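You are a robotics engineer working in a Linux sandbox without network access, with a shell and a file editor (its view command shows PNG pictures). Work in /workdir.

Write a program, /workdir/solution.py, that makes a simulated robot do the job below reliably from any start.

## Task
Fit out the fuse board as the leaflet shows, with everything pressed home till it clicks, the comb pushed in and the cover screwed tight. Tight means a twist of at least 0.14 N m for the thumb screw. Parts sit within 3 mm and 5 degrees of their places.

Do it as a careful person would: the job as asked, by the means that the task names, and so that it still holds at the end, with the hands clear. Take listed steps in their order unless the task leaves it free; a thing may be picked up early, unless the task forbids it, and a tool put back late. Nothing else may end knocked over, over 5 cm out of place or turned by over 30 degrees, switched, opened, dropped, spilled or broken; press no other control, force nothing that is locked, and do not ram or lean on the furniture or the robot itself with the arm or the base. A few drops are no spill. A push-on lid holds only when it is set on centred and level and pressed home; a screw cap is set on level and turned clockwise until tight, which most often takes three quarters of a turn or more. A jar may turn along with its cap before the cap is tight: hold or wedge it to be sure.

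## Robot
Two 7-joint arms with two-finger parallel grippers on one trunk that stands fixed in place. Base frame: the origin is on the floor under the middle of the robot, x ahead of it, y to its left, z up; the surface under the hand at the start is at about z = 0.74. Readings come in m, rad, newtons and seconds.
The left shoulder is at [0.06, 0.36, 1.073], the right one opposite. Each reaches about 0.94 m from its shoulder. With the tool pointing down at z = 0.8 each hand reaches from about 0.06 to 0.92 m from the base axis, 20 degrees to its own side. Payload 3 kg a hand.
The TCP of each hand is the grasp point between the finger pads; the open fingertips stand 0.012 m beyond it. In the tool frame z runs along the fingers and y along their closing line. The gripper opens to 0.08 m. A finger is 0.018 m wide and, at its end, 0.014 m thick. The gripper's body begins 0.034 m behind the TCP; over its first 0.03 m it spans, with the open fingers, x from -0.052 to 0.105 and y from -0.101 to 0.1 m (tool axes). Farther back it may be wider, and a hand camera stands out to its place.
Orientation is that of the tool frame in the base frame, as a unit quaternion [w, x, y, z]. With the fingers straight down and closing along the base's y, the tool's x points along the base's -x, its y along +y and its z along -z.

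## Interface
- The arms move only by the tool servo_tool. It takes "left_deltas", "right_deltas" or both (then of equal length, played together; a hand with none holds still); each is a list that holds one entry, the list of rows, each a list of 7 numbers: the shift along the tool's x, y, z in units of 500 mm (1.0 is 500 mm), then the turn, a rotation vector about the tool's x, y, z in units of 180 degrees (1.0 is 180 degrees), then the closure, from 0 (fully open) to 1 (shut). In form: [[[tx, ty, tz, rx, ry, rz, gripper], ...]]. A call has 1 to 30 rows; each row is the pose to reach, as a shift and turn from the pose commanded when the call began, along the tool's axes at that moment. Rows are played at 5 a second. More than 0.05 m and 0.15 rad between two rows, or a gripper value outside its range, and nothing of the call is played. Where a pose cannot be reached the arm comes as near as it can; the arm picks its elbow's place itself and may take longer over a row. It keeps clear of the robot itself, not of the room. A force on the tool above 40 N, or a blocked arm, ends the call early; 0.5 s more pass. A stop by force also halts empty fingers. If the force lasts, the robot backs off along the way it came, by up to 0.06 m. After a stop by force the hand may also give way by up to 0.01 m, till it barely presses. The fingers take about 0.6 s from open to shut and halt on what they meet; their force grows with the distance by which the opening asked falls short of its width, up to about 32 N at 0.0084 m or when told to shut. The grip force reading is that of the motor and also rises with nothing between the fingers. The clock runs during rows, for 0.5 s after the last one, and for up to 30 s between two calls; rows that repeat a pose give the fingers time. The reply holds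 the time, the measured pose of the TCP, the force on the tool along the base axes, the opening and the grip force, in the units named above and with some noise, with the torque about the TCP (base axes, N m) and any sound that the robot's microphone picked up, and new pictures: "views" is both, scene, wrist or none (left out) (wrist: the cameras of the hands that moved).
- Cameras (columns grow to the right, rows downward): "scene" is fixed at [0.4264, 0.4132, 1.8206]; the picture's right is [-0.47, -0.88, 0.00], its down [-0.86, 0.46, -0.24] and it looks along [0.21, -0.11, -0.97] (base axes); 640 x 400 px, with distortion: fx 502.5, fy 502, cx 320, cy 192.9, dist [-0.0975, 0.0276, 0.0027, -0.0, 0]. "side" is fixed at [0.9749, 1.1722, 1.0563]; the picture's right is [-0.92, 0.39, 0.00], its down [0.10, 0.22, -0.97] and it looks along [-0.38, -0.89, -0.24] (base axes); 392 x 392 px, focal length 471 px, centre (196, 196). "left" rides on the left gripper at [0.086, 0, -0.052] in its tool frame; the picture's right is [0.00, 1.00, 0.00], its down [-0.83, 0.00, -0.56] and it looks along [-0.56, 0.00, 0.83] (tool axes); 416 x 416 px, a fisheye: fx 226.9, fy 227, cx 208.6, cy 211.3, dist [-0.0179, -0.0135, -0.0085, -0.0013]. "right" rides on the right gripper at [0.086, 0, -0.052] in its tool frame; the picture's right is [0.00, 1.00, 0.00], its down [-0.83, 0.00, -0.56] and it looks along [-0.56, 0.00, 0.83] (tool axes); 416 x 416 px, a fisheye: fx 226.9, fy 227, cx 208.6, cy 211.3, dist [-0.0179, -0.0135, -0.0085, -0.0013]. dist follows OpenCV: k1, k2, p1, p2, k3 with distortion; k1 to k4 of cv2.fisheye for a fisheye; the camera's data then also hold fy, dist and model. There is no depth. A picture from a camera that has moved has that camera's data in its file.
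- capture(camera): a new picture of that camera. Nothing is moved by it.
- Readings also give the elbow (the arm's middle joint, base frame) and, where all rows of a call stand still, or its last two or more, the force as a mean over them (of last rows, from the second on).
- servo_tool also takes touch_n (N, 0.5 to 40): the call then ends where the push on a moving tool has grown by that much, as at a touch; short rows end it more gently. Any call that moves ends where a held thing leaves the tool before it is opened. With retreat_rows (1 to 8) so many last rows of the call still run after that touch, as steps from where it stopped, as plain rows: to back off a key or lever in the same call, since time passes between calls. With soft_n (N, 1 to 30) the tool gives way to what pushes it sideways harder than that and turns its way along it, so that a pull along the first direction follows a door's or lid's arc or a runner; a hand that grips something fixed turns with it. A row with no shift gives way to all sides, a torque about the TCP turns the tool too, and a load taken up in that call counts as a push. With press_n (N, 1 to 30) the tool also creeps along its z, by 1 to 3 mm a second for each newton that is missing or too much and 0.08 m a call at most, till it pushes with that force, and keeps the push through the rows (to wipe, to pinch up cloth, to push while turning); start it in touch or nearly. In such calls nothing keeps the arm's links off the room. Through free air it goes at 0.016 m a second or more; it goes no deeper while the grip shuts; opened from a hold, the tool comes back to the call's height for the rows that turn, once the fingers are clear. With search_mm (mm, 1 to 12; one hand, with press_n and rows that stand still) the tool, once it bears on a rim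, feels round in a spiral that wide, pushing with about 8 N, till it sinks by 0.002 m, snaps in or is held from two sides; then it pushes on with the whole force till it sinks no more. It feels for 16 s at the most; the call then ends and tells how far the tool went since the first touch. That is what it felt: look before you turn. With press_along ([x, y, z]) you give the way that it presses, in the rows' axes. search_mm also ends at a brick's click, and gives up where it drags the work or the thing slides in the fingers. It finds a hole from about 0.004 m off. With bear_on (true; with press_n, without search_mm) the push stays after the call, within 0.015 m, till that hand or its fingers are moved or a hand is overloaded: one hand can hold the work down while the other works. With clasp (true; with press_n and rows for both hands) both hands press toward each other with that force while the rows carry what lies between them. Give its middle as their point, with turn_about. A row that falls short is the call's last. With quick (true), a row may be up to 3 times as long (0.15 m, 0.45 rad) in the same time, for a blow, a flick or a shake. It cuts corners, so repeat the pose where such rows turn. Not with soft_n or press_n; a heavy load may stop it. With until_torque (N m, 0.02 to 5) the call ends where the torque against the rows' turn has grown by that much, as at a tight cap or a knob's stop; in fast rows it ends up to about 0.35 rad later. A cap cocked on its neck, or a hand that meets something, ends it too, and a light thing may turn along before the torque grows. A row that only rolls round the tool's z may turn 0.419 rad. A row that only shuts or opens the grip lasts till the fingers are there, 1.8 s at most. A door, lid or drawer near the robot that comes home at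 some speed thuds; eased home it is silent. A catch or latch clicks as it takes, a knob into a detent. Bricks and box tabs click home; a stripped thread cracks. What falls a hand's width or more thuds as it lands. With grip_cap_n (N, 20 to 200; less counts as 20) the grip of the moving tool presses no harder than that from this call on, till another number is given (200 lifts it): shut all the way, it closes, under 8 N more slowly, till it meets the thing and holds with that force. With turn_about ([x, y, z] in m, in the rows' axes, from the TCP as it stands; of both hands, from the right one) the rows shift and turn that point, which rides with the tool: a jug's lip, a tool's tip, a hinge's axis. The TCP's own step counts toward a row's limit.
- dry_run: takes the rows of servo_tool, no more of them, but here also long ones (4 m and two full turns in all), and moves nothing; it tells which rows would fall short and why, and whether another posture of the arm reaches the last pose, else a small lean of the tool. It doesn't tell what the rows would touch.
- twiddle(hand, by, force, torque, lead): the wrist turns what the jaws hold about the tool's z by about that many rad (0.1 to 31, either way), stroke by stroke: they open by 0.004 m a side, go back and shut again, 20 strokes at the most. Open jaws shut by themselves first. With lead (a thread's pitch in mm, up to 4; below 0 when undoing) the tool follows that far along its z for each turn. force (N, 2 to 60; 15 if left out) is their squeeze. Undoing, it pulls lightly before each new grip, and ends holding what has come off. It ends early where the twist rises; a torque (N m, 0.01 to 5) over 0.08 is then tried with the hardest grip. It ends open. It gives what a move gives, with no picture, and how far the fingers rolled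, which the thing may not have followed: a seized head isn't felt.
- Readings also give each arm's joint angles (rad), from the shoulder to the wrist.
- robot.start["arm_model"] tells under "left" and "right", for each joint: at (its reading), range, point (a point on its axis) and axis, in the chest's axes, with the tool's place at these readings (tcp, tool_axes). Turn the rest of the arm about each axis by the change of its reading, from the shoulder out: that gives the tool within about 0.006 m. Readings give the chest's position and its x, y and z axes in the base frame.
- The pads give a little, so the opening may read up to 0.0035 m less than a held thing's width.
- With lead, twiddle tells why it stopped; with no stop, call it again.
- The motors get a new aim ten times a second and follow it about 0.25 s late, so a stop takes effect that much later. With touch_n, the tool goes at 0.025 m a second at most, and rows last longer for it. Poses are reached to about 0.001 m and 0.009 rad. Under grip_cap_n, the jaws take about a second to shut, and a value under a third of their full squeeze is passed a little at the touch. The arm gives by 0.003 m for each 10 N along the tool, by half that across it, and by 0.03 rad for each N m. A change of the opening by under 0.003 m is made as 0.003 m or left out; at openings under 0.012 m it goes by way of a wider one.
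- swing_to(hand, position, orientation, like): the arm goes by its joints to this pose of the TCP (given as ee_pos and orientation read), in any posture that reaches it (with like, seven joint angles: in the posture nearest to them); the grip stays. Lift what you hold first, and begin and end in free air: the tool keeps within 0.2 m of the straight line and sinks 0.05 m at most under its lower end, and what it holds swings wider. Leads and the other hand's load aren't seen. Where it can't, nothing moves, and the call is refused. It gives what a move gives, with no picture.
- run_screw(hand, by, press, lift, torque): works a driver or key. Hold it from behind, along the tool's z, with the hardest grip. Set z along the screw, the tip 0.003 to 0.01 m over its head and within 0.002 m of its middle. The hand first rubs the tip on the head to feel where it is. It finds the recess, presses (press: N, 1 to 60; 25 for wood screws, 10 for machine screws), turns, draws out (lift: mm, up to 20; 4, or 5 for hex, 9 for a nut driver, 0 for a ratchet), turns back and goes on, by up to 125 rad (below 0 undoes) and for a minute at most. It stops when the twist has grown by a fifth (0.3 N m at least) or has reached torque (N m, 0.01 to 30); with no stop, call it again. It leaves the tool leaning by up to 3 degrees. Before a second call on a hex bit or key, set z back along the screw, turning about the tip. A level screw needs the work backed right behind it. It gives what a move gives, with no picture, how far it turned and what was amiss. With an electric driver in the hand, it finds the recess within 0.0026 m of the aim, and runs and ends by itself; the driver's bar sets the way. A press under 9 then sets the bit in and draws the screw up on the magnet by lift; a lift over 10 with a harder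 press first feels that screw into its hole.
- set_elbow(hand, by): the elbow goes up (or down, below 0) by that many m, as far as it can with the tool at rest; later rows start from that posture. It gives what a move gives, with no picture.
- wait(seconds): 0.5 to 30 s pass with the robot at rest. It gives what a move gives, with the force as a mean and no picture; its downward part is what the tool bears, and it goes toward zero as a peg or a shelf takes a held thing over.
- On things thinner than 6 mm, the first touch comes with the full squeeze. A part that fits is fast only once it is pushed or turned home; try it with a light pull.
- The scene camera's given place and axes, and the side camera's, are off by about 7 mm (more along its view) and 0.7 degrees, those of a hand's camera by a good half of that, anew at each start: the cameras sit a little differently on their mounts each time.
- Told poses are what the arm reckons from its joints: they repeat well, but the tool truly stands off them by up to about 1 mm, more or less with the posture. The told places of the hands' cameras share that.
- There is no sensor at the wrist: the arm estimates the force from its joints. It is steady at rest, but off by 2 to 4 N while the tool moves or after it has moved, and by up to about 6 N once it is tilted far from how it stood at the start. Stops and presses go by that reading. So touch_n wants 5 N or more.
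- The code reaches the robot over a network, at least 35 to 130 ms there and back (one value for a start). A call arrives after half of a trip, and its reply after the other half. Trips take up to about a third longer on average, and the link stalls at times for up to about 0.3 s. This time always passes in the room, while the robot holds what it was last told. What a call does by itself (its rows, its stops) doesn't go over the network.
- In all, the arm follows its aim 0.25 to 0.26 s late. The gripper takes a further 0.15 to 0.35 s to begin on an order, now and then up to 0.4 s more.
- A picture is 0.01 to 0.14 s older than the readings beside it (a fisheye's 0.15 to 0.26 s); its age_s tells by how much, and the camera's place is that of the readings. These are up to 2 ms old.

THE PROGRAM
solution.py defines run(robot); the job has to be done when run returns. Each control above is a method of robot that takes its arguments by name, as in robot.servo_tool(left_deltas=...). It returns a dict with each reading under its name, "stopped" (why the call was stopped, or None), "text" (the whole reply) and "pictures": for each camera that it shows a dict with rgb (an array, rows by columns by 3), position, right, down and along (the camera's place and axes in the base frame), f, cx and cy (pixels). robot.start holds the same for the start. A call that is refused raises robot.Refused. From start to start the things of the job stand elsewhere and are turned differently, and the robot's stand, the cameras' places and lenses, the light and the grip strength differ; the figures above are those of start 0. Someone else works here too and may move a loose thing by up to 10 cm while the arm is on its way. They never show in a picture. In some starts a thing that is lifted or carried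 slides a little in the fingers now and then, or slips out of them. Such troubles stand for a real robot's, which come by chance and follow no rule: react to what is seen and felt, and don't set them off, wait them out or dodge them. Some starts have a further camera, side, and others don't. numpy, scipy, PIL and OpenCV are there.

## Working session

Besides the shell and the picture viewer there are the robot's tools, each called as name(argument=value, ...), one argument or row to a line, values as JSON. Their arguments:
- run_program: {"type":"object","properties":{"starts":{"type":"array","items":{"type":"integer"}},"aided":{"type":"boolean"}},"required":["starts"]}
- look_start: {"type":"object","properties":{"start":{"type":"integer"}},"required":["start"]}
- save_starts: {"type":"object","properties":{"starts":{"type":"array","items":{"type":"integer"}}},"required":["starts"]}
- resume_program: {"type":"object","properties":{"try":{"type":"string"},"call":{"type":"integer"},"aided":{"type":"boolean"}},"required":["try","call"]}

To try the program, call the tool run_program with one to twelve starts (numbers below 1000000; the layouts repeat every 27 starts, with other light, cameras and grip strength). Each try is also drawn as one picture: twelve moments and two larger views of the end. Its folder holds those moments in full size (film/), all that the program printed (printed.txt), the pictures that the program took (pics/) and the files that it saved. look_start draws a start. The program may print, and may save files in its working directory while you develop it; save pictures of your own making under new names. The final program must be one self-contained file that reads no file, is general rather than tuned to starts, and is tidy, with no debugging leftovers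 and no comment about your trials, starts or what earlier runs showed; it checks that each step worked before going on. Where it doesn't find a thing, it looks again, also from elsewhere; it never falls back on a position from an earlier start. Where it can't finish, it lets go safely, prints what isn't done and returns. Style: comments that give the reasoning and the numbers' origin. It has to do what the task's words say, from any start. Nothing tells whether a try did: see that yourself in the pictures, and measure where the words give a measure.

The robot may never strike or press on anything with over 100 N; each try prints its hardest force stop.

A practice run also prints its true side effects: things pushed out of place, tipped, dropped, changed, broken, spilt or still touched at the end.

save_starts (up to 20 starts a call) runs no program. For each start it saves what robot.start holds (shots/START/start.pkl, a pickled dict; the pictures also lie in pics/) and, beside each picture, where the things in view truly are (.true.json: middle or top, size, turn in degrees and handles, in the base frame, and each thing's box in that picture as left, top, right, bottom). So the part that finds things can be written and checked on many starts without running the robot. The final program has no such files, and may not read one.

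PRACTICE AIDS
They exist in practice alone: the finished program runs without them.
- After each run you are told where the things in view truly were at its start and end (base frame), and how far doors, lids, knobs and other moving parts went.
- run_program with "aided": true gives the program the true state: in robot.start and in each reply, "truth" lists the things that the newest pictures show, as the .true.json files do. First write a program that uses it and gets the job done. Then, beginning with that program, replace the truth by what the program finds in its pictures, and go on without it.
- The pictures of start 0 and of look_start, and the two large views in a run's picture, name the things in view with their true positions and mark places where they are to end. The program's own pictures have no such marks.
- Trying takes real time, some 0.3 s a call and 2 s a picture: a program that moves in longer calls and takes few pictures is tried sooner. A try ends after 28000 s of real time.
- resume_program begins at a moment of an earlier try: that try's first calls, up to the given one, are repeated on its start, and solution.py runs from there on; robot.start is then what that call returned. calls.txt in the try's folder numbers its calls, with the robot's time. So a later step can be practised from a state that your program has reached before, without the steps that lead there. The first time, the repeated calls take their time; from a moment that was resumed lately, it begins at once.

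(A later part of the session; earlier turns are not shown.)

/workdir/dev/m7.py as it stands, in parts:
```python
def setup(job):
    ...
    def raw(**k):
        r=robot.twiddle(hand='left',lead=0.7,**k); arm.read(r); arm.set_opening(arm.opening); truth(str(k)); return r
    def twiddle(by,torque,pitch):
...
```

```bash
cd /workdir; grep -E "TRUE|TQ|twidd|!!" runs/033_start29/log.txt | sed "s/stopped: the twist at the wrist//; s/'name': 'thumb screw', //; s/'size': \[[^]]*\], //; s/, 'box': \[[^]]*\]//; s/lead=0.7//; s/ p\[.*j\[[^]]*\]//" | cut -c1-230
```

```text
#390 TRUE start [{'centre': [0.825, 0.255, 0.81], 'yaw': 92.0, 'tilt': 0, 'foot_top_z': [0.795, 0.826]}] [-147.0] 
   391 twidd l t759  by=25 torque=0.2 ['fingers rolled: 16.755', 'strokes: 6']
#392 TRUE {'by': 25, 'torque': 0.2} [{'centre': [0.825, 0.254, 0.808], 'yaw': -149.0, 'tilt': 0, 'foot_top_z': [0.793, 0.824]}] [-148.0] 
   394 twidd l t820  by=17.245 torque=0.2 ['fingers rolled: 15.708', 'strokes: 6']
#395 TRUE {'by': 17.245, 'torque': 0.2} [{'centre': [0.825, 0.254, 0.806], 'yaw': 30.0, 'tilt': 0, 'foot_top_z': [0.791, 0.822]}] [-148.0] 
   397 twidd l t842  by=1.536999999999999 torque=0.2 ['fingers rolled: 1.536', 'strokes: 2']
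#398 TRUE {'by': 1.536999999999999, 'torque': 0.2} [{'centre': [0.825, 0.254, 0.806], 'yaw': -59.0, 'tilt': 0, 'foot_top_z': [0.79, 0.821]}] [-148.0] 
   400 twidd l t856  by=0.8 force=15 torque=0.2 ['fingers rolled: 0.803', 'strokes: 2']
#401 TRUE {'by': 0.8, 'force': 15, 'torque': 0.2} [{'centre': [0.825, 0.254, 0.806], 'yaw': -104.0, 'tilt': 0, 'foot_top_z': [0.79, 0.821]}] [-148.0] 
   403 twidd l t864  by=0.8 force=15 torque=0.2 ['fingers rolled: 0.803', 'strokes: 1']
#404 TRUE {'by': 0.8, 'force': 15, 'torque': 0.2} [{'centre': [0.825, 0.254, 0.806], 'yaw': -150.0, 'tilt': 0, 'foot_top_z': [0.79, 0.821]}] [-148.0] 
   406 twidd l t878  by=0.8 force=15 torque=0.2 ['fingers rolled: 0.803', 'strokes: 1']
#407 TRUE {'by': 0.8, 'force': 15, 'torque': 0.2} [{'centre': [0.825, 0.254, 0.806], 'yaw': 164.0, 'tilt': 0, 'foot_top_z': [0.79, 0.821]}] [-148.0] 
   409 twidd l t892  by=0.8 force=15 torque=0.2 ['fingers rolled: 0.803', 'strokes: 1']
#410 TRUE {'by': 0.8, 'force': 15, 'torque': 0.2} [{'centre': [0.825, 0.254, 0.806], 'yaw': 118.0, 'tilt': 0, 'foot_top_z': [0.79, 0.821]}] [-148.0] 
   412 twidd l t907  by=0.8 force=15 torque=0.2 ['fingers rolled: 0.803', 'strokes: 1']
#413 TRUE {'by': 0.8, 'force': 15, 'torque': 0.2} [{'centre': [0.825, 0.254, 0.805], 'yaw': 83.0, 'tilt': 0, 'foot_top_z': [0.79, 0.821]}] [-148.0] 
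   415 twidd l t927  by=0.8 force=15 torque=0.2 ['fingers rolled: 0.035', 'strokes: 2', ' rose to the torque asked for']
#416 TRUE {'by': 0.8, 'force': 15, 'torque': 0.2} [{'centre': [0.825, 0.254, 0.805], 'yaw': 81.0, 'tilt': 0, 'foot_top_z': [0.79, 0.821]}] [-148.0] 
#422 TRUE stroke 0.5 [{'centre': [0.825, 0.254, 0.805], 'yaw': 66.0, 'tilt': 0, 'foot_top_z': [0.79, 0.821]}] [-148.0] 
#427 TRUE stroke 0.5 [{'centre': [0.825, 0.254, 0.805], 'yaw': 65.0, 'tilt': 0, 'foot_top_z': [0.79, 0.821]}] [-148.0] 
#432 TRUE stroke 0.5 [{'centre': [0.825, 0.254, 0.805], 'yaw': 63.0, 'tilt': 0, 'foot_top_z': [0.79, 0.821]}] [-148.0] 
#437 TRUE stroke 0.5 [{'centre': [0.824, 0.255, 0.805], 'yaw': 62.0, 'tilt': 0, 'foot_top_z': [0.79, 0.821]}] [-147.0] 
#448 TQ shut [0.25, 0.25, 0.08, 0.3, 0.25, 0.1, 0.13, 0.06, 0.26, 0.28] mean 0.182 grip 31.0 
#458 TQ open [0.12, -0.08, 0.06, -0.01, 0.2, 0.09, 0.02, 0.03] mean 0.054 
#460 TRUE stroke 1.0 [{'centre': [0.824, 0.255, 0.805], 'yaw': 56.0, 'tilt': 0, 'foot_top_z': [0.79, 0.821]}] [-147.0] 
#465 TRUE stroke 1.0 [{'centre': [0.824, 0.255, 0.805], 'yaw': 53.0, 'tilt': 0, 'foot_top_z': [0.79, 0.821]}] [-147.0] 
   466 twidd l t998  by=3 torque=0.2 ['fingers rolled: 0.035', 'strokes: 2', ' rose to the torque asked for']
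#467 TRUE {'by': 3, 'torque': 0.2} [{'centre': [0.824, 0.255, 0.805], 'yaw': 53.0, 'tilt': 0, 'foot_top_z': [0.79, 0.821]}] [-147.0] 
   469 twidd l t1026  by=3 torque=0.4 force=60 ['fingers rolled: 3.002', 'strokes: 3']
#470 TRUE {'by': 3, 'torque': 0.4, 'force': 60} [{'centre': [0.824, 0.255, 0.805], 'yaw': 46.0, 'tilt': 0, 'foot_top_z': [0.79, 0.821]}] [-147.0] 
#470 !! END cut OK real 380 setbacks 0
```

```bash
cd /workdir && ls && wc -l src/*.py && ls dev && ls runs | tail -20
```

```text
dev
pics
runs
shots
solution.py
src
start0
    67 src/10_geometry.py
   230 src/20_shapes.py
   117 src/30_parts.py
   221 src/40_camera.py
   340 src/50_search.py
   178 src/60_arm.py
   227 src/65_kit.py
   361 src/70_scene.py
   303 src/75_plan.py
   549 src/80_job.py
  2593 total
ba0.py
base0.py
cal0.npy
cam.py
dbg.py
e1.py
e2.py
e3.py
e4.py
e5.py
e6.py
e7.py
ev.sh
f1.py
f2.py
f3.py
fitlib.py
fits.pkl
fits.py
h1.py
h2.py
h3.py
h4.py
h5.py
hand1.py
hand2.py
holdlib.py
holdset.pkl
holdset.py
hs.py
leaf.py
leaf2.py
lg.sh
lib.py
m1.py
m2.py
m3.py
m4.py
m5.py
m6.py
m7.py
map.py
mc.py
mk.py
mont.py
o1.py
o2.py
off.py
p1.py
r5.sh
reg.py
regv.py
rv.py
s1.py
s2.py
show.py
slips.py
t1.py
t10.py
t11.py
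t2.py
t3.py
t4.py
t5.py
t6.py
t7.py
t8.py
t9.py
tab.py
028_start26
028_start4
028_start8
029_start11
029_start13
029_start16
029_start17
029_start2
029_start25
030_start27
030_start28
030_start29
030_start30
030_start31
030_start32
030_start33
030_start34
031_start29
032_start29
033_start29
```

```bash
cd /workdir && cat src/60_arm.py
```

```text
# --------------------------------------------------------------------------------------
# The arms.
# --------------------------------------------------------------------------------------

DOWN = spin(y=np.pi)  # the tool with its fingers straight down and its camera toward -x
LET_GO = 2.5 * MM  # each finger's way when it lets go


class Setback(Exception):
    """A step did not go as planned. The job looks again and carries on from what it sees."""


class NoWay(Setback):
    """A pose cannot be reached, and the arm has not moved."""


class Arm:
    def __init__(self, robot, side):
        self.robot, self.side = robot, side
        model = robot.start["arm_model"][side]
        chest = pose(robot.start["chest position"], np.transpose(robot.start["chest axes"]))
        self.points = apply(chest, model["point"])
        self.axes = unit(np.array(model["axis"]) @ chest[:3, :3].T)
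        self.zero = np.array(model["at"])
        self.limits = np.transpose(model["range"])
        self.zero_pose = chest @ pose(model["tcp"], np.transpose(model["tool_axes"]))
        self.closure = 0.0
        self.clicked = False  # a part has snapped in, and has not popped out again
        self.read(robot.start)

    def read(self, reply):
        def reading(name):
            return np.array(reply[f"{self.side}_{name}"])

        self.pose = pose(reading("ee_pos"), Rotation.from_quat(np.roll(reading("orientation"), -1)).as_matrix())
        self.joints, self.opening, self.force = reading("joint angles"), float(reading("opening")), reading("force")
        for sound in re.findall("snap|pop", " ".join(re.findall("heard:.*", reply["text"]))):
            self.clicked = sound == "snap"
        return reply["stopped"]

    def forward(self, joints):
        """The tool's pose, and a point and the direction of each joint's axis."""
        T, points, axes = np.eye(4), [], []
        turns = Rotation.from_rotvec(self.axes * (joints - self.zero)[:, None]).as_matrix()
        for point, axis, turn in zip(self.points, self.axes, turns):
            points.append(apply(T, point))
            axes.append(T[:3, :3] @ axis)
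            T = T @ pose(point - turn @ point, turn)
        return T @ self.zero_pose, np.array(points), np.array(axes)

    def posture(self, goal):
        """Joint angles for this pose with the elbow up, or None if a joint nears its limit."""
        reach = goal[:2, 3] - self.points[0, :2]
        bearing = np.arctan2(reach[1], reach[0])
        sense = self.axes[0, 2]
        upright = Rotation.align_vectors([-UP], [goal[:3, 2]])[0].as_matrix() @ goal[:3, :3]
        joints = np.array([sense * bearing, 0.3, 0, 2.0, 0, 0.85, sense * (bearing - heading(pose(turn=upright) @ DOWN))])
        for _ in range(25):
            T, points, axes = self.forward(joints)
            error = np.r_[goal[:3, 3] - T[:3, 3], 0.3 * turn_of(goal @ inverse(T))]
            if abs(error).max() < 0.3 * MM:
                middle = self.limits[:, 6].mean()
                joints[6] = middle + wrap(joints[6] - middle)
                inside = (joints > self.limits[0] + 0.08) & (joints < self.limits[1] - 0.08)
                # Below 0.55 rad the elbow is nearly stretched, and the arm loses its reach.
                return joints if inside.all() and joints[3] > 0.55 else None
            rates = np.c_[np.cross(axes, T[:3, 3] - points), 0.3 * axes].T * (1, 1, 0.3, 1, 1, 1, 1)
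            step = rates.T @ np.linalg.solve(rates @ rates.T + 1e-4 * np.eye(6), error) * (1, 1, 0.3, 1, 1, 1, 1)
            joints = joints + step / max(1, abs(step).max() / 0.4)
        return None

    def play(self, poses, **options):
        """Sends poses as rows, and returns why they stopped early, if they did.

        The rows count from the measured pose, which takes out any sag.
        """
        steps = [inverse(self.pose) @ T for T in poses]
        rows = [[*(D[:3, 3] / 0.5).tolist(), *(turn_of(D) / np.pi).tolist(), self.closure] for D in steps]
        stopped = self.read(self.robot.servo_tool(**{f"{self.side}_deltas": [rows]}, **options))
        if stopped and "left the tool" in stopped:
            self.grip(0)  # gives the fingers the time to show that they are empty
            raise Setback("the part has slipped out of the fingers")
        return stopped

    def follow(self, poses, stride=0.04, **options):
        """Goes through the poses in straight lines, `stride` a row. Returns why it stopped early."""
        rows, last = [], self.pose
        for T in poses:
            turn = turn_of(T @ inverse(last))
            count = int(max(np.linalg.norm(T[:3, 3] - last[:3, 3]) / stride, np.linalg.norm(turn) / 0.13)) + 1
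            for share in np.arange(1, count + 1) / count:
                rows.append(pose(last[:3, 3] + share * (T[:3, 3] - last[:3, 3]), (spin(*turn * share) @ last)[:3, :3]))
            last = T
        # The last pose is repeated so that the arm is at rest for readings and pictures. Calls
        # are kept to 20 rows: a row's turn, at most 0.13 rad each, cannot pass half a circle.
        rows.append(last)
        for first in range(0, len(rows), 20):
            stopped = self.play(rows[first:first + 20], **options)
            if stopped:
                return stopped
        return None

    def move(self, *poses, stride=0.04, **options):
        """A move through free air, which has to arrive."""
        stopped = self.follow(poses, stride, **options)
        distance, angle = apart(self.pose, poses[-1])
        if stopped or distance > 6 * MM or angle > 4 * DEG:
            raise Setback(stopped or f"the {self.side} arm fell short")

    def set_opening(self, opening):
        """The fingers go to this opening during the next move."""
        self.closure = float(np.clip(1 - opening / 0.08, 0, 1))

    def grip(self, opening):
        self.set_opening(opening)
        self.play([self.pose] * 2)

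    def seize(self, width):
        """Shuts the fingers. If they do not meet a thing of that width, they open again."""
        opening, self.clicked = self.opening, False
        self.grip(0)
        note("gripped", self.side, opening=self.opening * 1e3, width=width * 1e3, force=self.force)
        # The pads give by about a millimetre.
        if abs(self.opening + MM - width) > 3 * MM:
            self.grip(opening)
        return self.closure == 1

    def release(self):
        """Opens shut fingers just far enough to come free."""
        if self.closure == 1:
            self.grip(self.opening + MM + 2 * LET_GO)

    def press(self, force):
        """Pushes down that hard, and gives way sideways so that the work is not dragged along."""
        self.play([self.pose] * 8, press_n=force, press_along=(-self.pose[2, :3]).tolist(), soft_n=2)
        self.ease()

    def feel_round(self, width):
        """Feels for the opening that a part bears beside, in a spiral of that many millimetres."""
        self.play([self.pose] * 2, press_n=8, press_along=(-self.pose[2, :3]).tolist(), search_mm=width)
        self.ease()

    def wipe(self, step):
        """Makes a slow, level step while bearing on something with 6 N."""
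        self.play([shift(*share * step) @ self.pose for share in np.linspace(-0.3, 1, 24).clip(0)],
                  press_n=6, press_along=(-self.pose[2, :3]).tolist())

    def ease(self):
        """Takes back most of a push, so that the hand does not lunge. The arm gives 0.3 mm a newton."""
        self.play([shift(z=0.3 * MM * max(self.force[2] - 4, 0)) @ self.pose] * 2)

    def is_twisted(self):
        """The arm picks its elbow's place itself, which may creep aside till a joint is at its limit."""
        joints = self.posture(self.pose)
        return joints is not None and abs(joints[2] - self.joints[2]) > 0.7

    def untwist(self):
        self.read(self.robot.swing_to(hand=self.side, position=self.pose[:3, 3].tolist(), like=self.posture(self.pose).tolist(),
                                      orientation=np.roll(Rotation.from_matrix(self.pose[:3, :3]).as_quat(), 1).tolist()))

    def twiddle(self, by, torque, pitch):
        """Turns a knob. Returns how far, and whether it came to a stop at that torque."""
        reply = self.robot.twiddle(hand=self.side, by=by, torque=torque, lead=pitch)
        stopped = self.read(reply)
        self.set_opening(self.opening)
        return reply["fingers rolled"], "rose to the torque" in (stopped or "")

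    def route(self, goal):
        """Poses on the straight line to the goal, turned the way that the joints can follow."""
        joints = self.posture(goal)
        if joints is None:
            raise NoWay("a pose is out of reach")
        count = int(max(apart(self.pose, goal)[0] / 0.039, abs(joints - self.joints).max() / 0.11)) + 1
        return [pose(self.pose[:3, 3] + share * (goal[:3, 3] - self.pose[:3, 3]),
                     self.forward(self.joints + share * (joints - self.joints))[0][:3, :3])
                for share in np.arange(1, count) / count] + [goal]
```

```bash
cd /workdir && sed -n 1,300p src/80_job.py
```

```text
# --------------------------------------------------------------------------------------
# The job. Each step starts from what is known now, so a setback only costs a few more steps.
# --------------------------------------------------------------------------------------

STEPS = 60  # for one part, before the job is given up; three are enough when all goes well
PUSH = 30  # N; the task says that push fits take up to about 25
TORQUE = 0.2  # N m; tight is 0.14, and the arm's estimate is good to about 0.04
THREAD_PITCH = 0.7  # mm
ROOMY = 60 * MM  # with that much turning room, the leaflet is no longer what is in the way of a grip
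EMPTY = 1.5 * MM  # an opening under that holds nothing: the thinnest thing is a pin of 2.6 mm


class Job(Scene):
    def __init__(self, robot):
        super().__init__(robot)
        self.loans = 0  # how often the part has been handed over since it was last picked up

    def work(self):
        for _ in range(2):
            if self.bench is None:
                self.attempt(self.survey)
        for part in self.parts if self.bench else []:
            for _ in range(STEPS):
                if not part.home:
                    self.attempt(self.step, part)
            if not part.home:
                return
            note("HOME", part.name, save=self)

    def attempt(self, step, *arguments):
        """Notes what the hands still hold, brings them apart and above the things, and takes a step."""
        try:
            if self.held and self.arm.opening < EMPTY:
                self.held.pose = self.arm.pose @ self.in_hand
                self.held.lose("has slipped out")
                self.held = None
            if self.lent and self.helper.opening < EMPTY:
                self.lent.pose = self.helper.pose @ self.in_helper
                self.lent.lose("has slipped out")
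                self.lent = None
            if self.held and self.arm.clicked:
                self.let_go(self.arm.pose @ self.in_hand)
            self.part_hands()
            self.rise()
            note("twist", j=self.arm.joints, want=self.arm.posture(self.arm.pose))
            step(*arguments)
        except (Setback, self.robot.Refused) as setback:
            print(f"Setback: {setback}")

    def step(self, part):
        if self.lent:
            self.take_back(self.lent)
        elif self.box.pose is None:
            self.find_again(self.box)
        elif self.held:
            self.deliver(self.held is part and self.stalls < 2)
        elif part.pose is None:
            self.find_again(part)
        elif lost := [p for p in self.missing() if p.guess is not None]:
            # Where it lies, it could be in the way. If it does not show now, its turn will come.
            self.review(lost[0].middle())
            lost[0].guess = None
        elif isinstance(part, Screw) and self.turning_room(self.box.pose) < 8 * MM:
            self.slide_box(18 * MM)
        elif part.is_in_place() and self.stalls < 2:
            self.finish(part)
        else:
            self.fetch(part)

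    def stand_clear(self):
        """Sets down what the hands may still hold, and takes them well away from the work."""
        for _ in range(4):
            if self.lent:
                self.attempt(self.put_away, self.lent)
            elif self.held:
                self.attempt(self.deliver, False)
        self.attempt(self.rise, OVER_LEAFLET)

    # Fetching

    def is_in_box(self, part):
        return (abs(apply(inverse(self.box.pose), part.middle())[:2]) < self.box.shape.high[:2]).all()

    def fetch(self, part):
        """Picks up the part or, where another one is in the way, that one."""
        others = [p for p in self.known(part) if p.loose]
        strays = [p for p in others if self.is_in_box(p)]
        if strays:
            mover = strays[0]
            hold = plan(self, mover, anywhere(self, mover))
        else:
            alike = [p for p in others if p.kind == part.kind and not self.is_in_box(part)]
            mover, hold = part, self.easiest([part] + alike)
        self.reserved = []
        self.take(mover, hold)

    def take(self, mover, hold):
        """Picks up a part with this Hold or, if others are in the way of it, the outermost of those."""
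        for _ in range(3):
            if hold.blocker:
                hand = hand_shape(round(hold.opening / MM))
                self.reserved += [(hand, T @ hold.grasp) for T in (mover.pose @ hold.roll, hold.target)]
                mover = hold.blocker
                hold = plan(self, mover, anywhere(self, mover))
        if hold.grasp is None:
            # The hand goes down by touch, so at a pinch the fingertips may come to rest on something.
            hold = plan(self, mover, anywhere(self, mover), graze=2.5 * MM)
        note("plan", mover.name, hold=hold.width and (round(float(hold.cost), 1), mm(hold.grasp), round(hold.opening * 1e3), round(apart(hold.roll, np.eye(4))[1] / DEG), hold.blocker and hold.blocker.name))
        if hold.grasp is None or hold.blocker or len(mover.tried) > 2:
            return self.free(mover)
        if isinstance(mover, Cover) and not self.is_in_box(mover):
            # It will hide the box. Seen from where the hand will then be, the errors of arm and camera cancel.
            self.measure(self.box, self.look_from([mover.place() @ hold.grasp]))
        tool = mover.pose @ hold.roll @ hold.grasp
        try:
            self.pick(mover, hold)
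        except Setback:
            mover.tried.append(tool)
            raise

    def easiest(self, alike):
        """Of parts that are alike, the first one swaps with the easiest. Returns its Hold."""
        part, holds = alike[0], []
        for other in alike:
            hold = plan(self, other, seats(part))
            if hold.cost > REGRIP:
                # For a handover, it is enough if the part can be lifted as it lies.
                lifted = [(HANDOVER, other.pose)] if other.lendable else []
                hold = plan(self, other, seats(part) + stopovers(self, other, other.rests) + lifted)
            holds.append(hold)
        hold, other = min(zip(holds, alike), key=lambda pair: pair[0].cost)
        part.pose, other.pose, part.tried, other.tried = other.pose, part.pose, other.tried, part.tried
        return hold._replace(blocker=other) if hold.blocker is part else hold

    def pick(self, part, hold):
        arm, views, planned, grasp = self.arm, [], part.pose, hold.roll @ hold.grasp
        arm.set_opening(hold.opening)
        self.travel(self.above(part.pose @ grasp))
        for height in (25 * MM, 0):
            views.append(self.look())
            self.measure(part, views)
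            if np.linalg.norm(apply(planned, part.shape.middle) - part.middle()) > 6 * MM:
                return  # too far off for the room that was planned with
            if self.descend(shift(z=height) @ part.pose @ grasp) > 2.5 * MM:
                raise part.lose("is not as free as it seemed")
        if not arm.seize(hold.width):
            raise part.lose("did not come between the fingers")
        self.held, self.in_hand, part.tried = part, inverse(hold.grasp), []
        self.stalls = self.loans = part.drags = 0

    def free(self, part):
        """Makes room round a part that cannot be gripped: it is wiped out of its corner with the
        fingertips or, if that gains too little near the leaflet, the box is drawn away from there."""
        tool, step, room = plan_drag(self, part)
        note("drag", part.name, tool=None if tool is None else mm(tool), step=None if tool is None else step * 1e3, room=room * 1e3)
        near = apply(inverse(self.leaflet.pose), part.middle())[1] > -0.13
        if near and (room < 2 * MM or part.drags > 2) and self.turning_room(self.box.pose) < ROOMY:
            return self.slide_box(self.turning_room(self.box.pose) + 40 * MM)
        part.drags += 1
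        if tool is None:
            raise part.lose("is out of the hand's reach where it seems to be")
        arm = self.arm
        arm.set_opening(0)
        try:
            self.travel(self.above(tool))
            # An early touch is on something else or, if that happens again, on a part that lies otherwise.
            if self.descend(shift(z=-6 * MM) @ tool, 6) < (6 + 6 * min(part.drags, 3)) * MM:
                arm.wipe(step)
                part.pose = shift(*step) @ part.pose
        finally:
            part.lose("has been dragged")
            part.tried = []

    # Turning a part round between the hands

    def part_hands(self):
        """Takes the hand that has no part away from the other one, and the idle right hand to its own side."""
        spare, other = (self.arm, self.helper) if self.lent else (self.helper, self.arm)
        offset = apply(inverse(spare.pose), other.pose[:3, 3])
        if np.linalg.norm(offset) < 0.13:
            spare.release()
            spare.follow([spare.pose @ shift(z=offset[2]) @ BACK])
        rest = shift(*self.helper.points[0, :2], OVER_LEAFLET) @ shift(0.3, -0.1) @ DOWN
        if not self.lent and apart(spare.pose, rest)[0] > 0.05:
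            spare.move(shift(z=OVER_LEAFLET - spare.pose[2, 3]) @ spare.pose)
            spare.move(*spare.route(rest))

    def lend(self, part, loan):
        """Lets the right hand take the held part."""
        helper, grasp = self.helper, inverse(self.in_hand)
        self.loans += 1
        T = meeting(self, grasp, loan.grasp)
        self.travel(T @ grasp)
        self.look()
        helper.set_opening(loan.opening)
        helper.move(*helper.route(T @ loan.grasp @ BACK))
        helper.move(T @ loan.grasp, touch_n=10)
        if not helper.seize(loan.width):
            raise Setback(f"the {part.name} did not come between the right hand's fingers")
        self.lent, self.in_helper, self.held, self.stalls = part, inverse(loan.grasp), None, 0

    def take_back(self, part):
        """Takes the part from the right hand with a grip that fits its place."""
        arm, helper, grasp = self.arm, self.helper, inverse(self.in_helper)
        hold = beside(part, final_ways(self, part), Hold(0, grasp, opening=helper.opening + MM + 2 * LET_GO))
        note("take back", hold=hold.width and (round(float(hold.cost), 1), mm(hold.grasp), round(hold.opening * 1e3)))
        self.stalls += 1
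        if hold.grasp is None or self.stalls > 3:
            return self.put_away(part)
        planned, views = meeting(self, hold.grasp, grasp), []
        arm.set_opening(hold.opening)
        self.travel(planned @ hold.grasp @ BACK)
        helper.move(*helper.route(planned @ grasp))
        things = self.solids() + [(hand_shape(round(helper.opening / MM)), helper.pose)]
        for back in (70 * MM, 28 * MM, 0):
            views.append(self.look())
            search = Search(views, things)
            T, _ = self.find_held(search, part.shape, helper.pose, helper.pose @ self.in_helper, LENT)
            merit = search.merit(part.shape, T)
            note("lent", merit=merit, moved=mm(inverse(planned @ hold.grasp) @ T @ hold.grasp))
            snap(views, part.shape, T, things)
            if merit < FOUND:
                raise Setback(f"the {part.name} does not show in the right hand")
            self.in_helper = inverse(helper.pose) @ T
            distance, angle = apart(planned @ hold.grasp, T @ hold.grasp)
            if distance > 5 * MM or angle > 6 * DEG:
                return  # too far off for the room that was planned with
            arm.move(T @ hold.grasp @ shift(z=-back), touch_n=10)
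        if not arm.seize(hold.width):
            raise Setback(f"the {part.name} did not come between the fingers")
        self.held, self.in_hand, self.lent, self.stalls = part, inverse(hold.grasp), None, 0

    def put_away(self, part):
        """The right hand, upright, sets down what the left one cannot take back."""
        helper, room = self.helper, Room(self.known())
        part.pose = helper.pose @ self.in_helper
        for _, T in sorted(stopovers(self, part, [(0, DOWN @ self.in_helper)]), key=lambda target: target[0]):
            tool = T @ inverse(self.in_helper)
            if helper.posture(tool) is not None and room.cost(helper.opening + MM + 2 * LET_GO, tool) < BLOCKER:
                self.rise(OVER_LEAFLET)
                self.travel(self.viewpoint(self.arm.points[0] + (0.3, 0.1, 0), OVER_LEAFLET - BENCH, 0))
                helper.move(*helper.route(shift(z=helper.pose[2, 3] - tool[2, 3]) @ tool))
                helper.follow([shift(z=-3 * MM) @ tool], touch_n=6)
                helper.release()
                part.pose, self.lent, self.stalls = T, None, 0
                raise part.lose("could not be taken back, and has been set down")
        raise NoWay("the right hand has no place to set the part down")

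    # Delivering

    def deliver(self, into_box):
        """Takes the held part to its place or, if this grip does not allow that, to where it can get another."""
        part, arm = self.held, self.arm
        part.pose = arm.pose @ self.in_hand
        cost, target = self.best_target(seats(part) if into_box else [])
        fits = cost < np.inf
        if not fits:
            cost, target = self.best_target(stopovers(self, part, part.rests))
        if not fits and cost > HANDOVER and into_box and part.lendable and self.loans < 3:
            loan = plan_loan(self, part, Hold(0, inverse(self.in_hand), opening=arm.opening + MM + 2 * LET_GO))
            note("loan", hold=loan.width and (round(float(loan.cost), 1), mm(loan.grasp), round(loan.opening * 1e3)))
            if loan.grasp is not None:
                return self.lend(part, loan)
        if not fits and (target is None or not into_box):
            # As a last resort it is set down just as it hangs under the upright hand.
            target = self.best_target(anywhere(self, part) + stopovers(self, part, [(10, DOWN @ self.in_hand)]))[1]
        if target is None:
            raise NoWay(f"there is no place to set the {part.name} down")
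        try:
            if fits:
                self.insert(part, inverse(self.box.pose) @ target)
            else:
                self.set_down(part, target)
        except NoWay:
            part.tried.append(target @ inverse(self.in_hand))
            self.stalls += 1
            raise

    def best_target(self, targets):
        """The cheapest of several (cost, pose) for the part as it is held, with the hand's cost added."""
        room = Room(self.known(), tight=0.3 * MM)
        best = np.inf, None
        for cost, T in targets:
            tool = T @ inverse(self.in_hand)
            cost += lean_cost(tool[:3, :3]) + 2 * self.held.failures(tool)
            if cost < best[0]:
                crowding = room.cost(self.arm.opening + MM + 2 * LET_GO, tool)
                cost += np.inf if crowding >= BLOCKER else crowding + reach_cost(self, tool)
                if cost < best[0]:
                    best = cost, T
        return best

    def let_go(self, T):
        """Opens the fingers a little. The part is expected to come to rest at this pose."""
        self.held.pose, self.held = T, None
        self.arm.release()
        self.rise()
```

```bash
cd /workdir && sed -n 300,560p src/80_job.py
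```

```text
    def set_down(self, part, T):
        tool = T @ inverse(self.in_hand)
        self.travel(self.above(tool))
        self.look()
        if self.descend(shift(z=-3 * MM) @ tool, 6) > 8 * MM:
            self.reserved.append((part.shape, T))
            raise Setback(f"something is in the way of the {part.name}")
        T = self.arm.pose @ self.in_hand
        note("set down", part.name, at=mm(T))
        # It tips over onto the face that is nearest to the bench.
        lie = max(part.lies, key=lambda lie: lie[2, :3] @ T[2, :3])
        tilt = Rotation.align_vectors([UP], [T[:3, :3] @ lie[2, :3]])[0].as_matrix()
        self.let_go(on_spot(part.shape, apply(T, part.shape.middle) * (1, 1, 0), pose(turn=tilt) @ T))
        self.stalls, part.stopovers = 0, part.stopovers + 1
        if np.trace(tilt) < 2.99:
            part.lose("has tipped over")

    def insert(self, part, entry):
        """Lowers the held part to `entry`, a pose in the box's frame, and lets it go there."""
        arm, box = self.arm, self.box

        def tool(x, z):
            return box.pose @ shift(x, 0, z) @ entry @ inverse(self.in_hand)

        def proud():
            return apply(arm.pose @ self.in_hand, part.shape.middle)[2] - apply(box.pose @ entry, part.shape.middle)[2]

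        fall = apply(box.pose @ entry, part.shape.corners)[:, 2].min() - part.place()[2, 3]
        self.travel(self.above(tool(part.aside * MM, 0)))
        views = []
        for x in (part.aside * MM, 0):
            views.append(self.look())
            if not isinstance(part, Cover):
                self.measure(box, views)
            # On the step to the side it may meet its neighbour a little early, which is a good guide.
            if self.descend(tool(x, part.poise * MM - fall)) > 3 * MM:
                raise self.stall(part)
        self.descend(tool(0, 0 if fall > 2 * MM else -4 * MM), 6)
        note("lowered", proud=proud() * 1e3, entry=mm(inverse(part.seat) @ entry), at=mm(inverse(part.place()) @ arm.pose @ self.in_hand))
        if proud() > 2.5 * MM:
            self.look()
            arm.feel_round(2.5)
            if isinstance(part, Cover):
                self.look()  # it may have tipped in the fingers instead of sinking
            note("felt", proud=proud() * 1e3, at=mm(inverse(part.place()) @ arm.pose @ self.in_hand))
            if proud() > 2.5 * MM:
                raise self.stall(part)
            if part.aside and not arm.clicked:
                # Feeling round drags the box along, and takes the part along its row.
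                self.measure(box, [self.look()])
                self.descend(tool(0, 1.5 * MM))
                self.descend(tool(0, -4 * MM), 6)
        twin = max(part.twins, key=lambda twin: np.trace(inverse(part.seat) @ entry @ twin))
        if part.clicks and apart(entry @ twin, part.seat)[1] < DEG:
            arm.press(PUSH)
            note("pressed", clicked=arm.clicked)
        if isinstance(part, Cover):
            # Feeling round drags the box along; it now stands under the cover.
            box.pose = shift(*((arm.pose @ self.in_hand)[:3, 3] - part.place()[:3, 3]) * (1, 1, 0)) @ box.pose
        self.let_go(part.place() @ inverse(twin))

    def stall(self, part):
        """Counts a failure to go in. After the second one, the box is looked at from all sides.
        The cover hides the box, so that is set down at once."""
        self.stalls += 1
        if isinstance(part, Cover):
            self.stalls = 2
        elif self.stalls > 1:
            self.box.lose("may not be as it seems")
        return Setback(f"the {part.name} did not go in")

    # Pushing home

    def finish(self, part):
        if isinstance(part, Screw):
            self.tighten(part)
        elif isinstance(part, Comb):
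            self.push_comb(part)
        elif isinstance(part, Cover):
            self.check_cover(part)
        elif not self.arm.clicked:
            self.press_home(part)
        part.join_box()
        self.stalls, self.arm.clicked = 0, False

    def hover(self, tools, opening):
        """Goes above the best of several poses in the box's frame, and returns that one."""
        room = Room([self.leaflet], tight=0.3 * MM)
        costs = [room.cost(opening, self.box.pose @ T) + reach_cost(self, self.box.pose @ T) for T in tools]
        if min(costs) >= BLOCKER:
            raise NoWay("the hand has no room over the box")
        self.arm.set_opening(opening)
        self.travel(self.above(self.box.pose @ tools[np.argmin(costs)]))
        return tools[np.argmin(costs)]

    def confirm(self, part, T):
        """Looks whether the part is at this pose in the box, and measures both."""
        views = [self.look()]
        part.pose = self.box.pose @ T
        self.measure(self.box, views)
        part.pose = self.box.pose @ T
        self.measure(part, views)
        note("confirm", part.name, offset=mm(part.offset()))
        if not part.is_in_place():
            raise part.lose("is not in its place")

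    def press_home(self, part):
        """Presses a part down with the fingertips."""
        arm, box = self.arm, self.box
        height, turn, opening = part.thumb
        T = inverse(box.pose) @ part.pose
        # The fingertips stand 12 mm beyond the TCP.
        tool = self.hover([part.seat @ shift_mm(part.aside / 2, 0, height + 12) @ spin(z=(turn + half) * DEG) @ DOWN
                           for half in (0, 180)], opening * MM)
        self.confirm(part, T)
        self.descend(shift(z=-5 * MM) @ box.pose @ tool, 6)
        note("touch", tool=mm(inverse(box.pose @ tool) @ arm.pose))
        if arm.pose[2, 3] > (box.pose @ tool)[2, 3] - 3 * MM:
            arm.press(PUSH)
        proud = arm.pose[2, 3] - (box.pose @ tool)[2, 3]
        note("fingertips", proud=proud * 1e3)
        self.rise()
        # A part that has clicked unheard lies 1.5 mm lower than one that has not.
        if not arm.clicked and not -2 * MM < proud < (0.5 if part.clicks else 1.5) * MM:
            self.stalls += 1
            raise part.lose("did not go home")

    def push_comb(self, comb):
        """Slides the comb along the ribs till its pins are in the breakers."""
        box = self.box
        T = inverse(box.pose) @ comb.pose
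        # One finger goes down behind the comb and the other outside the wall. The hand leans
        # back from the toggles; its finger's outer face is then 34 mm ahead of the TCP.
        tool = self.hover([shift_mm(way(7), -111, 35) @ spin(x=10 * DEG) @ spin(z=half) @ DOWN for half in (0, np.pi)],
                          40 * MM)
        self.confirm(comb, T)
        if self.descend(box.pose @ tool) > 3 * MM:
            raise comb.lose("is in the finger's way")
        self.descend(box.pose @ shift_mm(y=29) @ tool)
        note("pushed", at=mm(inverse(box.pose @ tool) @ self.arm.pose))
        self.descend(box.pose @ shift_mm(y=23) @ tool)
        self.rise()
        self.confirm(comb, comb.seat)
        if comb.offset()[1, 3] < -1.5 * MM:
            raise Setback("the comb is not fully in")

    def check_cover(self, cover):
        """With the cover counted as a piece of the box, pictures from both ends have to fit it."""
        box, shape = self.box, self.box.shape
        cover.join_box()
        try:
            self.look_at_box()
        except Setback:
            cover.guess = box.guess @ cover.seat
            raise
        finally:
            box.shape, cover.home = shape, False

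    # The screws

    def turning_room(self, T):
        """With the box at this pose: the least room of a hand that turns over a corner of it.

        The hand's body sweeps a circle of 108 mm, 118 mm above the bench, that has to miss the
        leaflet. Upright it reaches 0.8 m from the shoulder.
        """
        corners = apply(T, np.array([(x, y, 118) for x, y in CORNERS]) * MM)
        circle = np.array([spin(z=k * 10 * DEG)[:3, 0] for k in range(36)]) * 108 * MM
        swept = apply(inverse(self.leaflet.pose), (corners[:, None] + circle).reshape(-1, 3))
        reach = np.linalg.norm(corners[:, :2] - self.arm.points[0, :2], axis=1)
        return min(self.leaflet.shape.distances(swept).min(), 0.8 - reach.max())

    def slide_box(self, room):
        """Draws the box the shortest way to where it has this much turning room, or first clears that way."""
        arm, box = self.arm, self.box
        riders = [p for p in self.known() if p.loose and self.is_in_box(p)]
        others = [t for t in self.known(box, *riders)]

        def is_clear(step, relief):
            places = box.pose[:3, 3] + np.linspace(0.5, 1, 4)[:, None] * step[:3, 3]
            return relief.headroom(box.shape, box.pose[:3, :3], places).min() > -MM

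        fixed = Relief([(t.shape, t.pose) for t in others if not t.loose or t.shape.radius > 0.1], 3 * MM)
        steps = sorted((shift_mm(x, y) for x, y in itertools.product(range(-150, 151, 5), repeat=2)),
                       key=lambda T: np.linalg.norm(T[:2, 3]))
        step = next((T for T in steps if self.turning_room(T @ box.pose) > room and is_clear(T, fixed)
                     and self.bench.margin(apply(T @ box.pose, box.shape.corners[:8])).min() > 0), None)
        note("slide", step=None if step is None else mm(step), room=self.turning_room(box.pose) * 1e3)
        if step is None:
            raise Setback("there is no room to move the box")
        self.reserved = [(box.shape, step @ box.pose)]
        for other in others:
            if other.loose and not is_clear(step, Relief([(other.shape, other.pose)], 3 * MM)):
                if (hold := plan(self, other, anywhere(self, other))).grasp is not None:
                    return self.take(other, hold)
        # It is held by the noses of the breakers in the middle or, till they are in, by its front wall.
        filled = any(p.home for p in self.parts if isinstance(p, Breaker) and p.seat[0, 3] > 0)
        place, opening = (shift_mm(z=78.5), 56 * MM) if filled else (shift_mm(75, -93.5, 38), 16 * MM)
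        tool = self.hover([place @ spin(z=half) @ DOWN for half in (0, np.pi)], opening)
        self.measure(box, [self.look()])
        if self.descend(box.pose @ tool) > 2 * MM:
            raise box.lose("is not as free as it seemed")
        arm.grip(0)
        start = arm.pose
        try:
            self.descend(step @ start, 20)
        finally:
            box.pose = arm.pose @ inverse(start) @ box.pose
            box.pose = shift(*box.pose[:2, 3], BENCH) @ spin(z=heading(box.pose))
            for part in riders:
                part.pose = arm.pose @ inverse(start) @ part.pose
            arm.grip(opening)
        self.rise()
        self.look_at_box()

    def tighten(self, screw):
        arm, box = self.arm, self.box

        def raised():
            return shift_mm(z=max(0, screw.resting[2] - THREAD_PITCH * screw.turned / (2 * np.pi)))

        # The pads take all but a millimetre of the knob, and end 6 mm above the cover.
        tools = [screw.seat @ shift_mm(z=33) @ spin(z=turn * DEG) @ DOWN for turn in range(0, 360, 45)]
        tool = self.hover(tools, 28 * MM)
        self.confirm(screw, screw.seat @ raised())
        tool = box.pose @ tool
        for _ in range(4):
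            if self.descend(raised() @ tool) > 2 * MM:
                raise screw.lose("is in the fingers' way")
            rolled, tight = arm.twiddle(25, TORQUE, THREAD_PITCH)
            screw.turned += rolled
            if tight:
                break
            # The hand follows the thread by its force reading, and so creeps up or down in a call.
            tool = shift(z=tool[2, 3] - arm.pose[2, 3]) @ arm.pose
        self.rise()
        if not tight:
            raise screw.lose("turns without getting tight")
        # After fewer than its six turns it may have jammed: then the picture has to show it low.
        if screw.turned < 5 * 2 * np.pi:
            self.confirm(screw, screw.seat)


def run(robot):
    job = Job(robot)
    job.work()
    job.stand_clear()
    left = [part.name for part in job.parts if not part.home]
    print("Not done: " + ", ".join(left) if left else "The fuse board is fitted out.")
```

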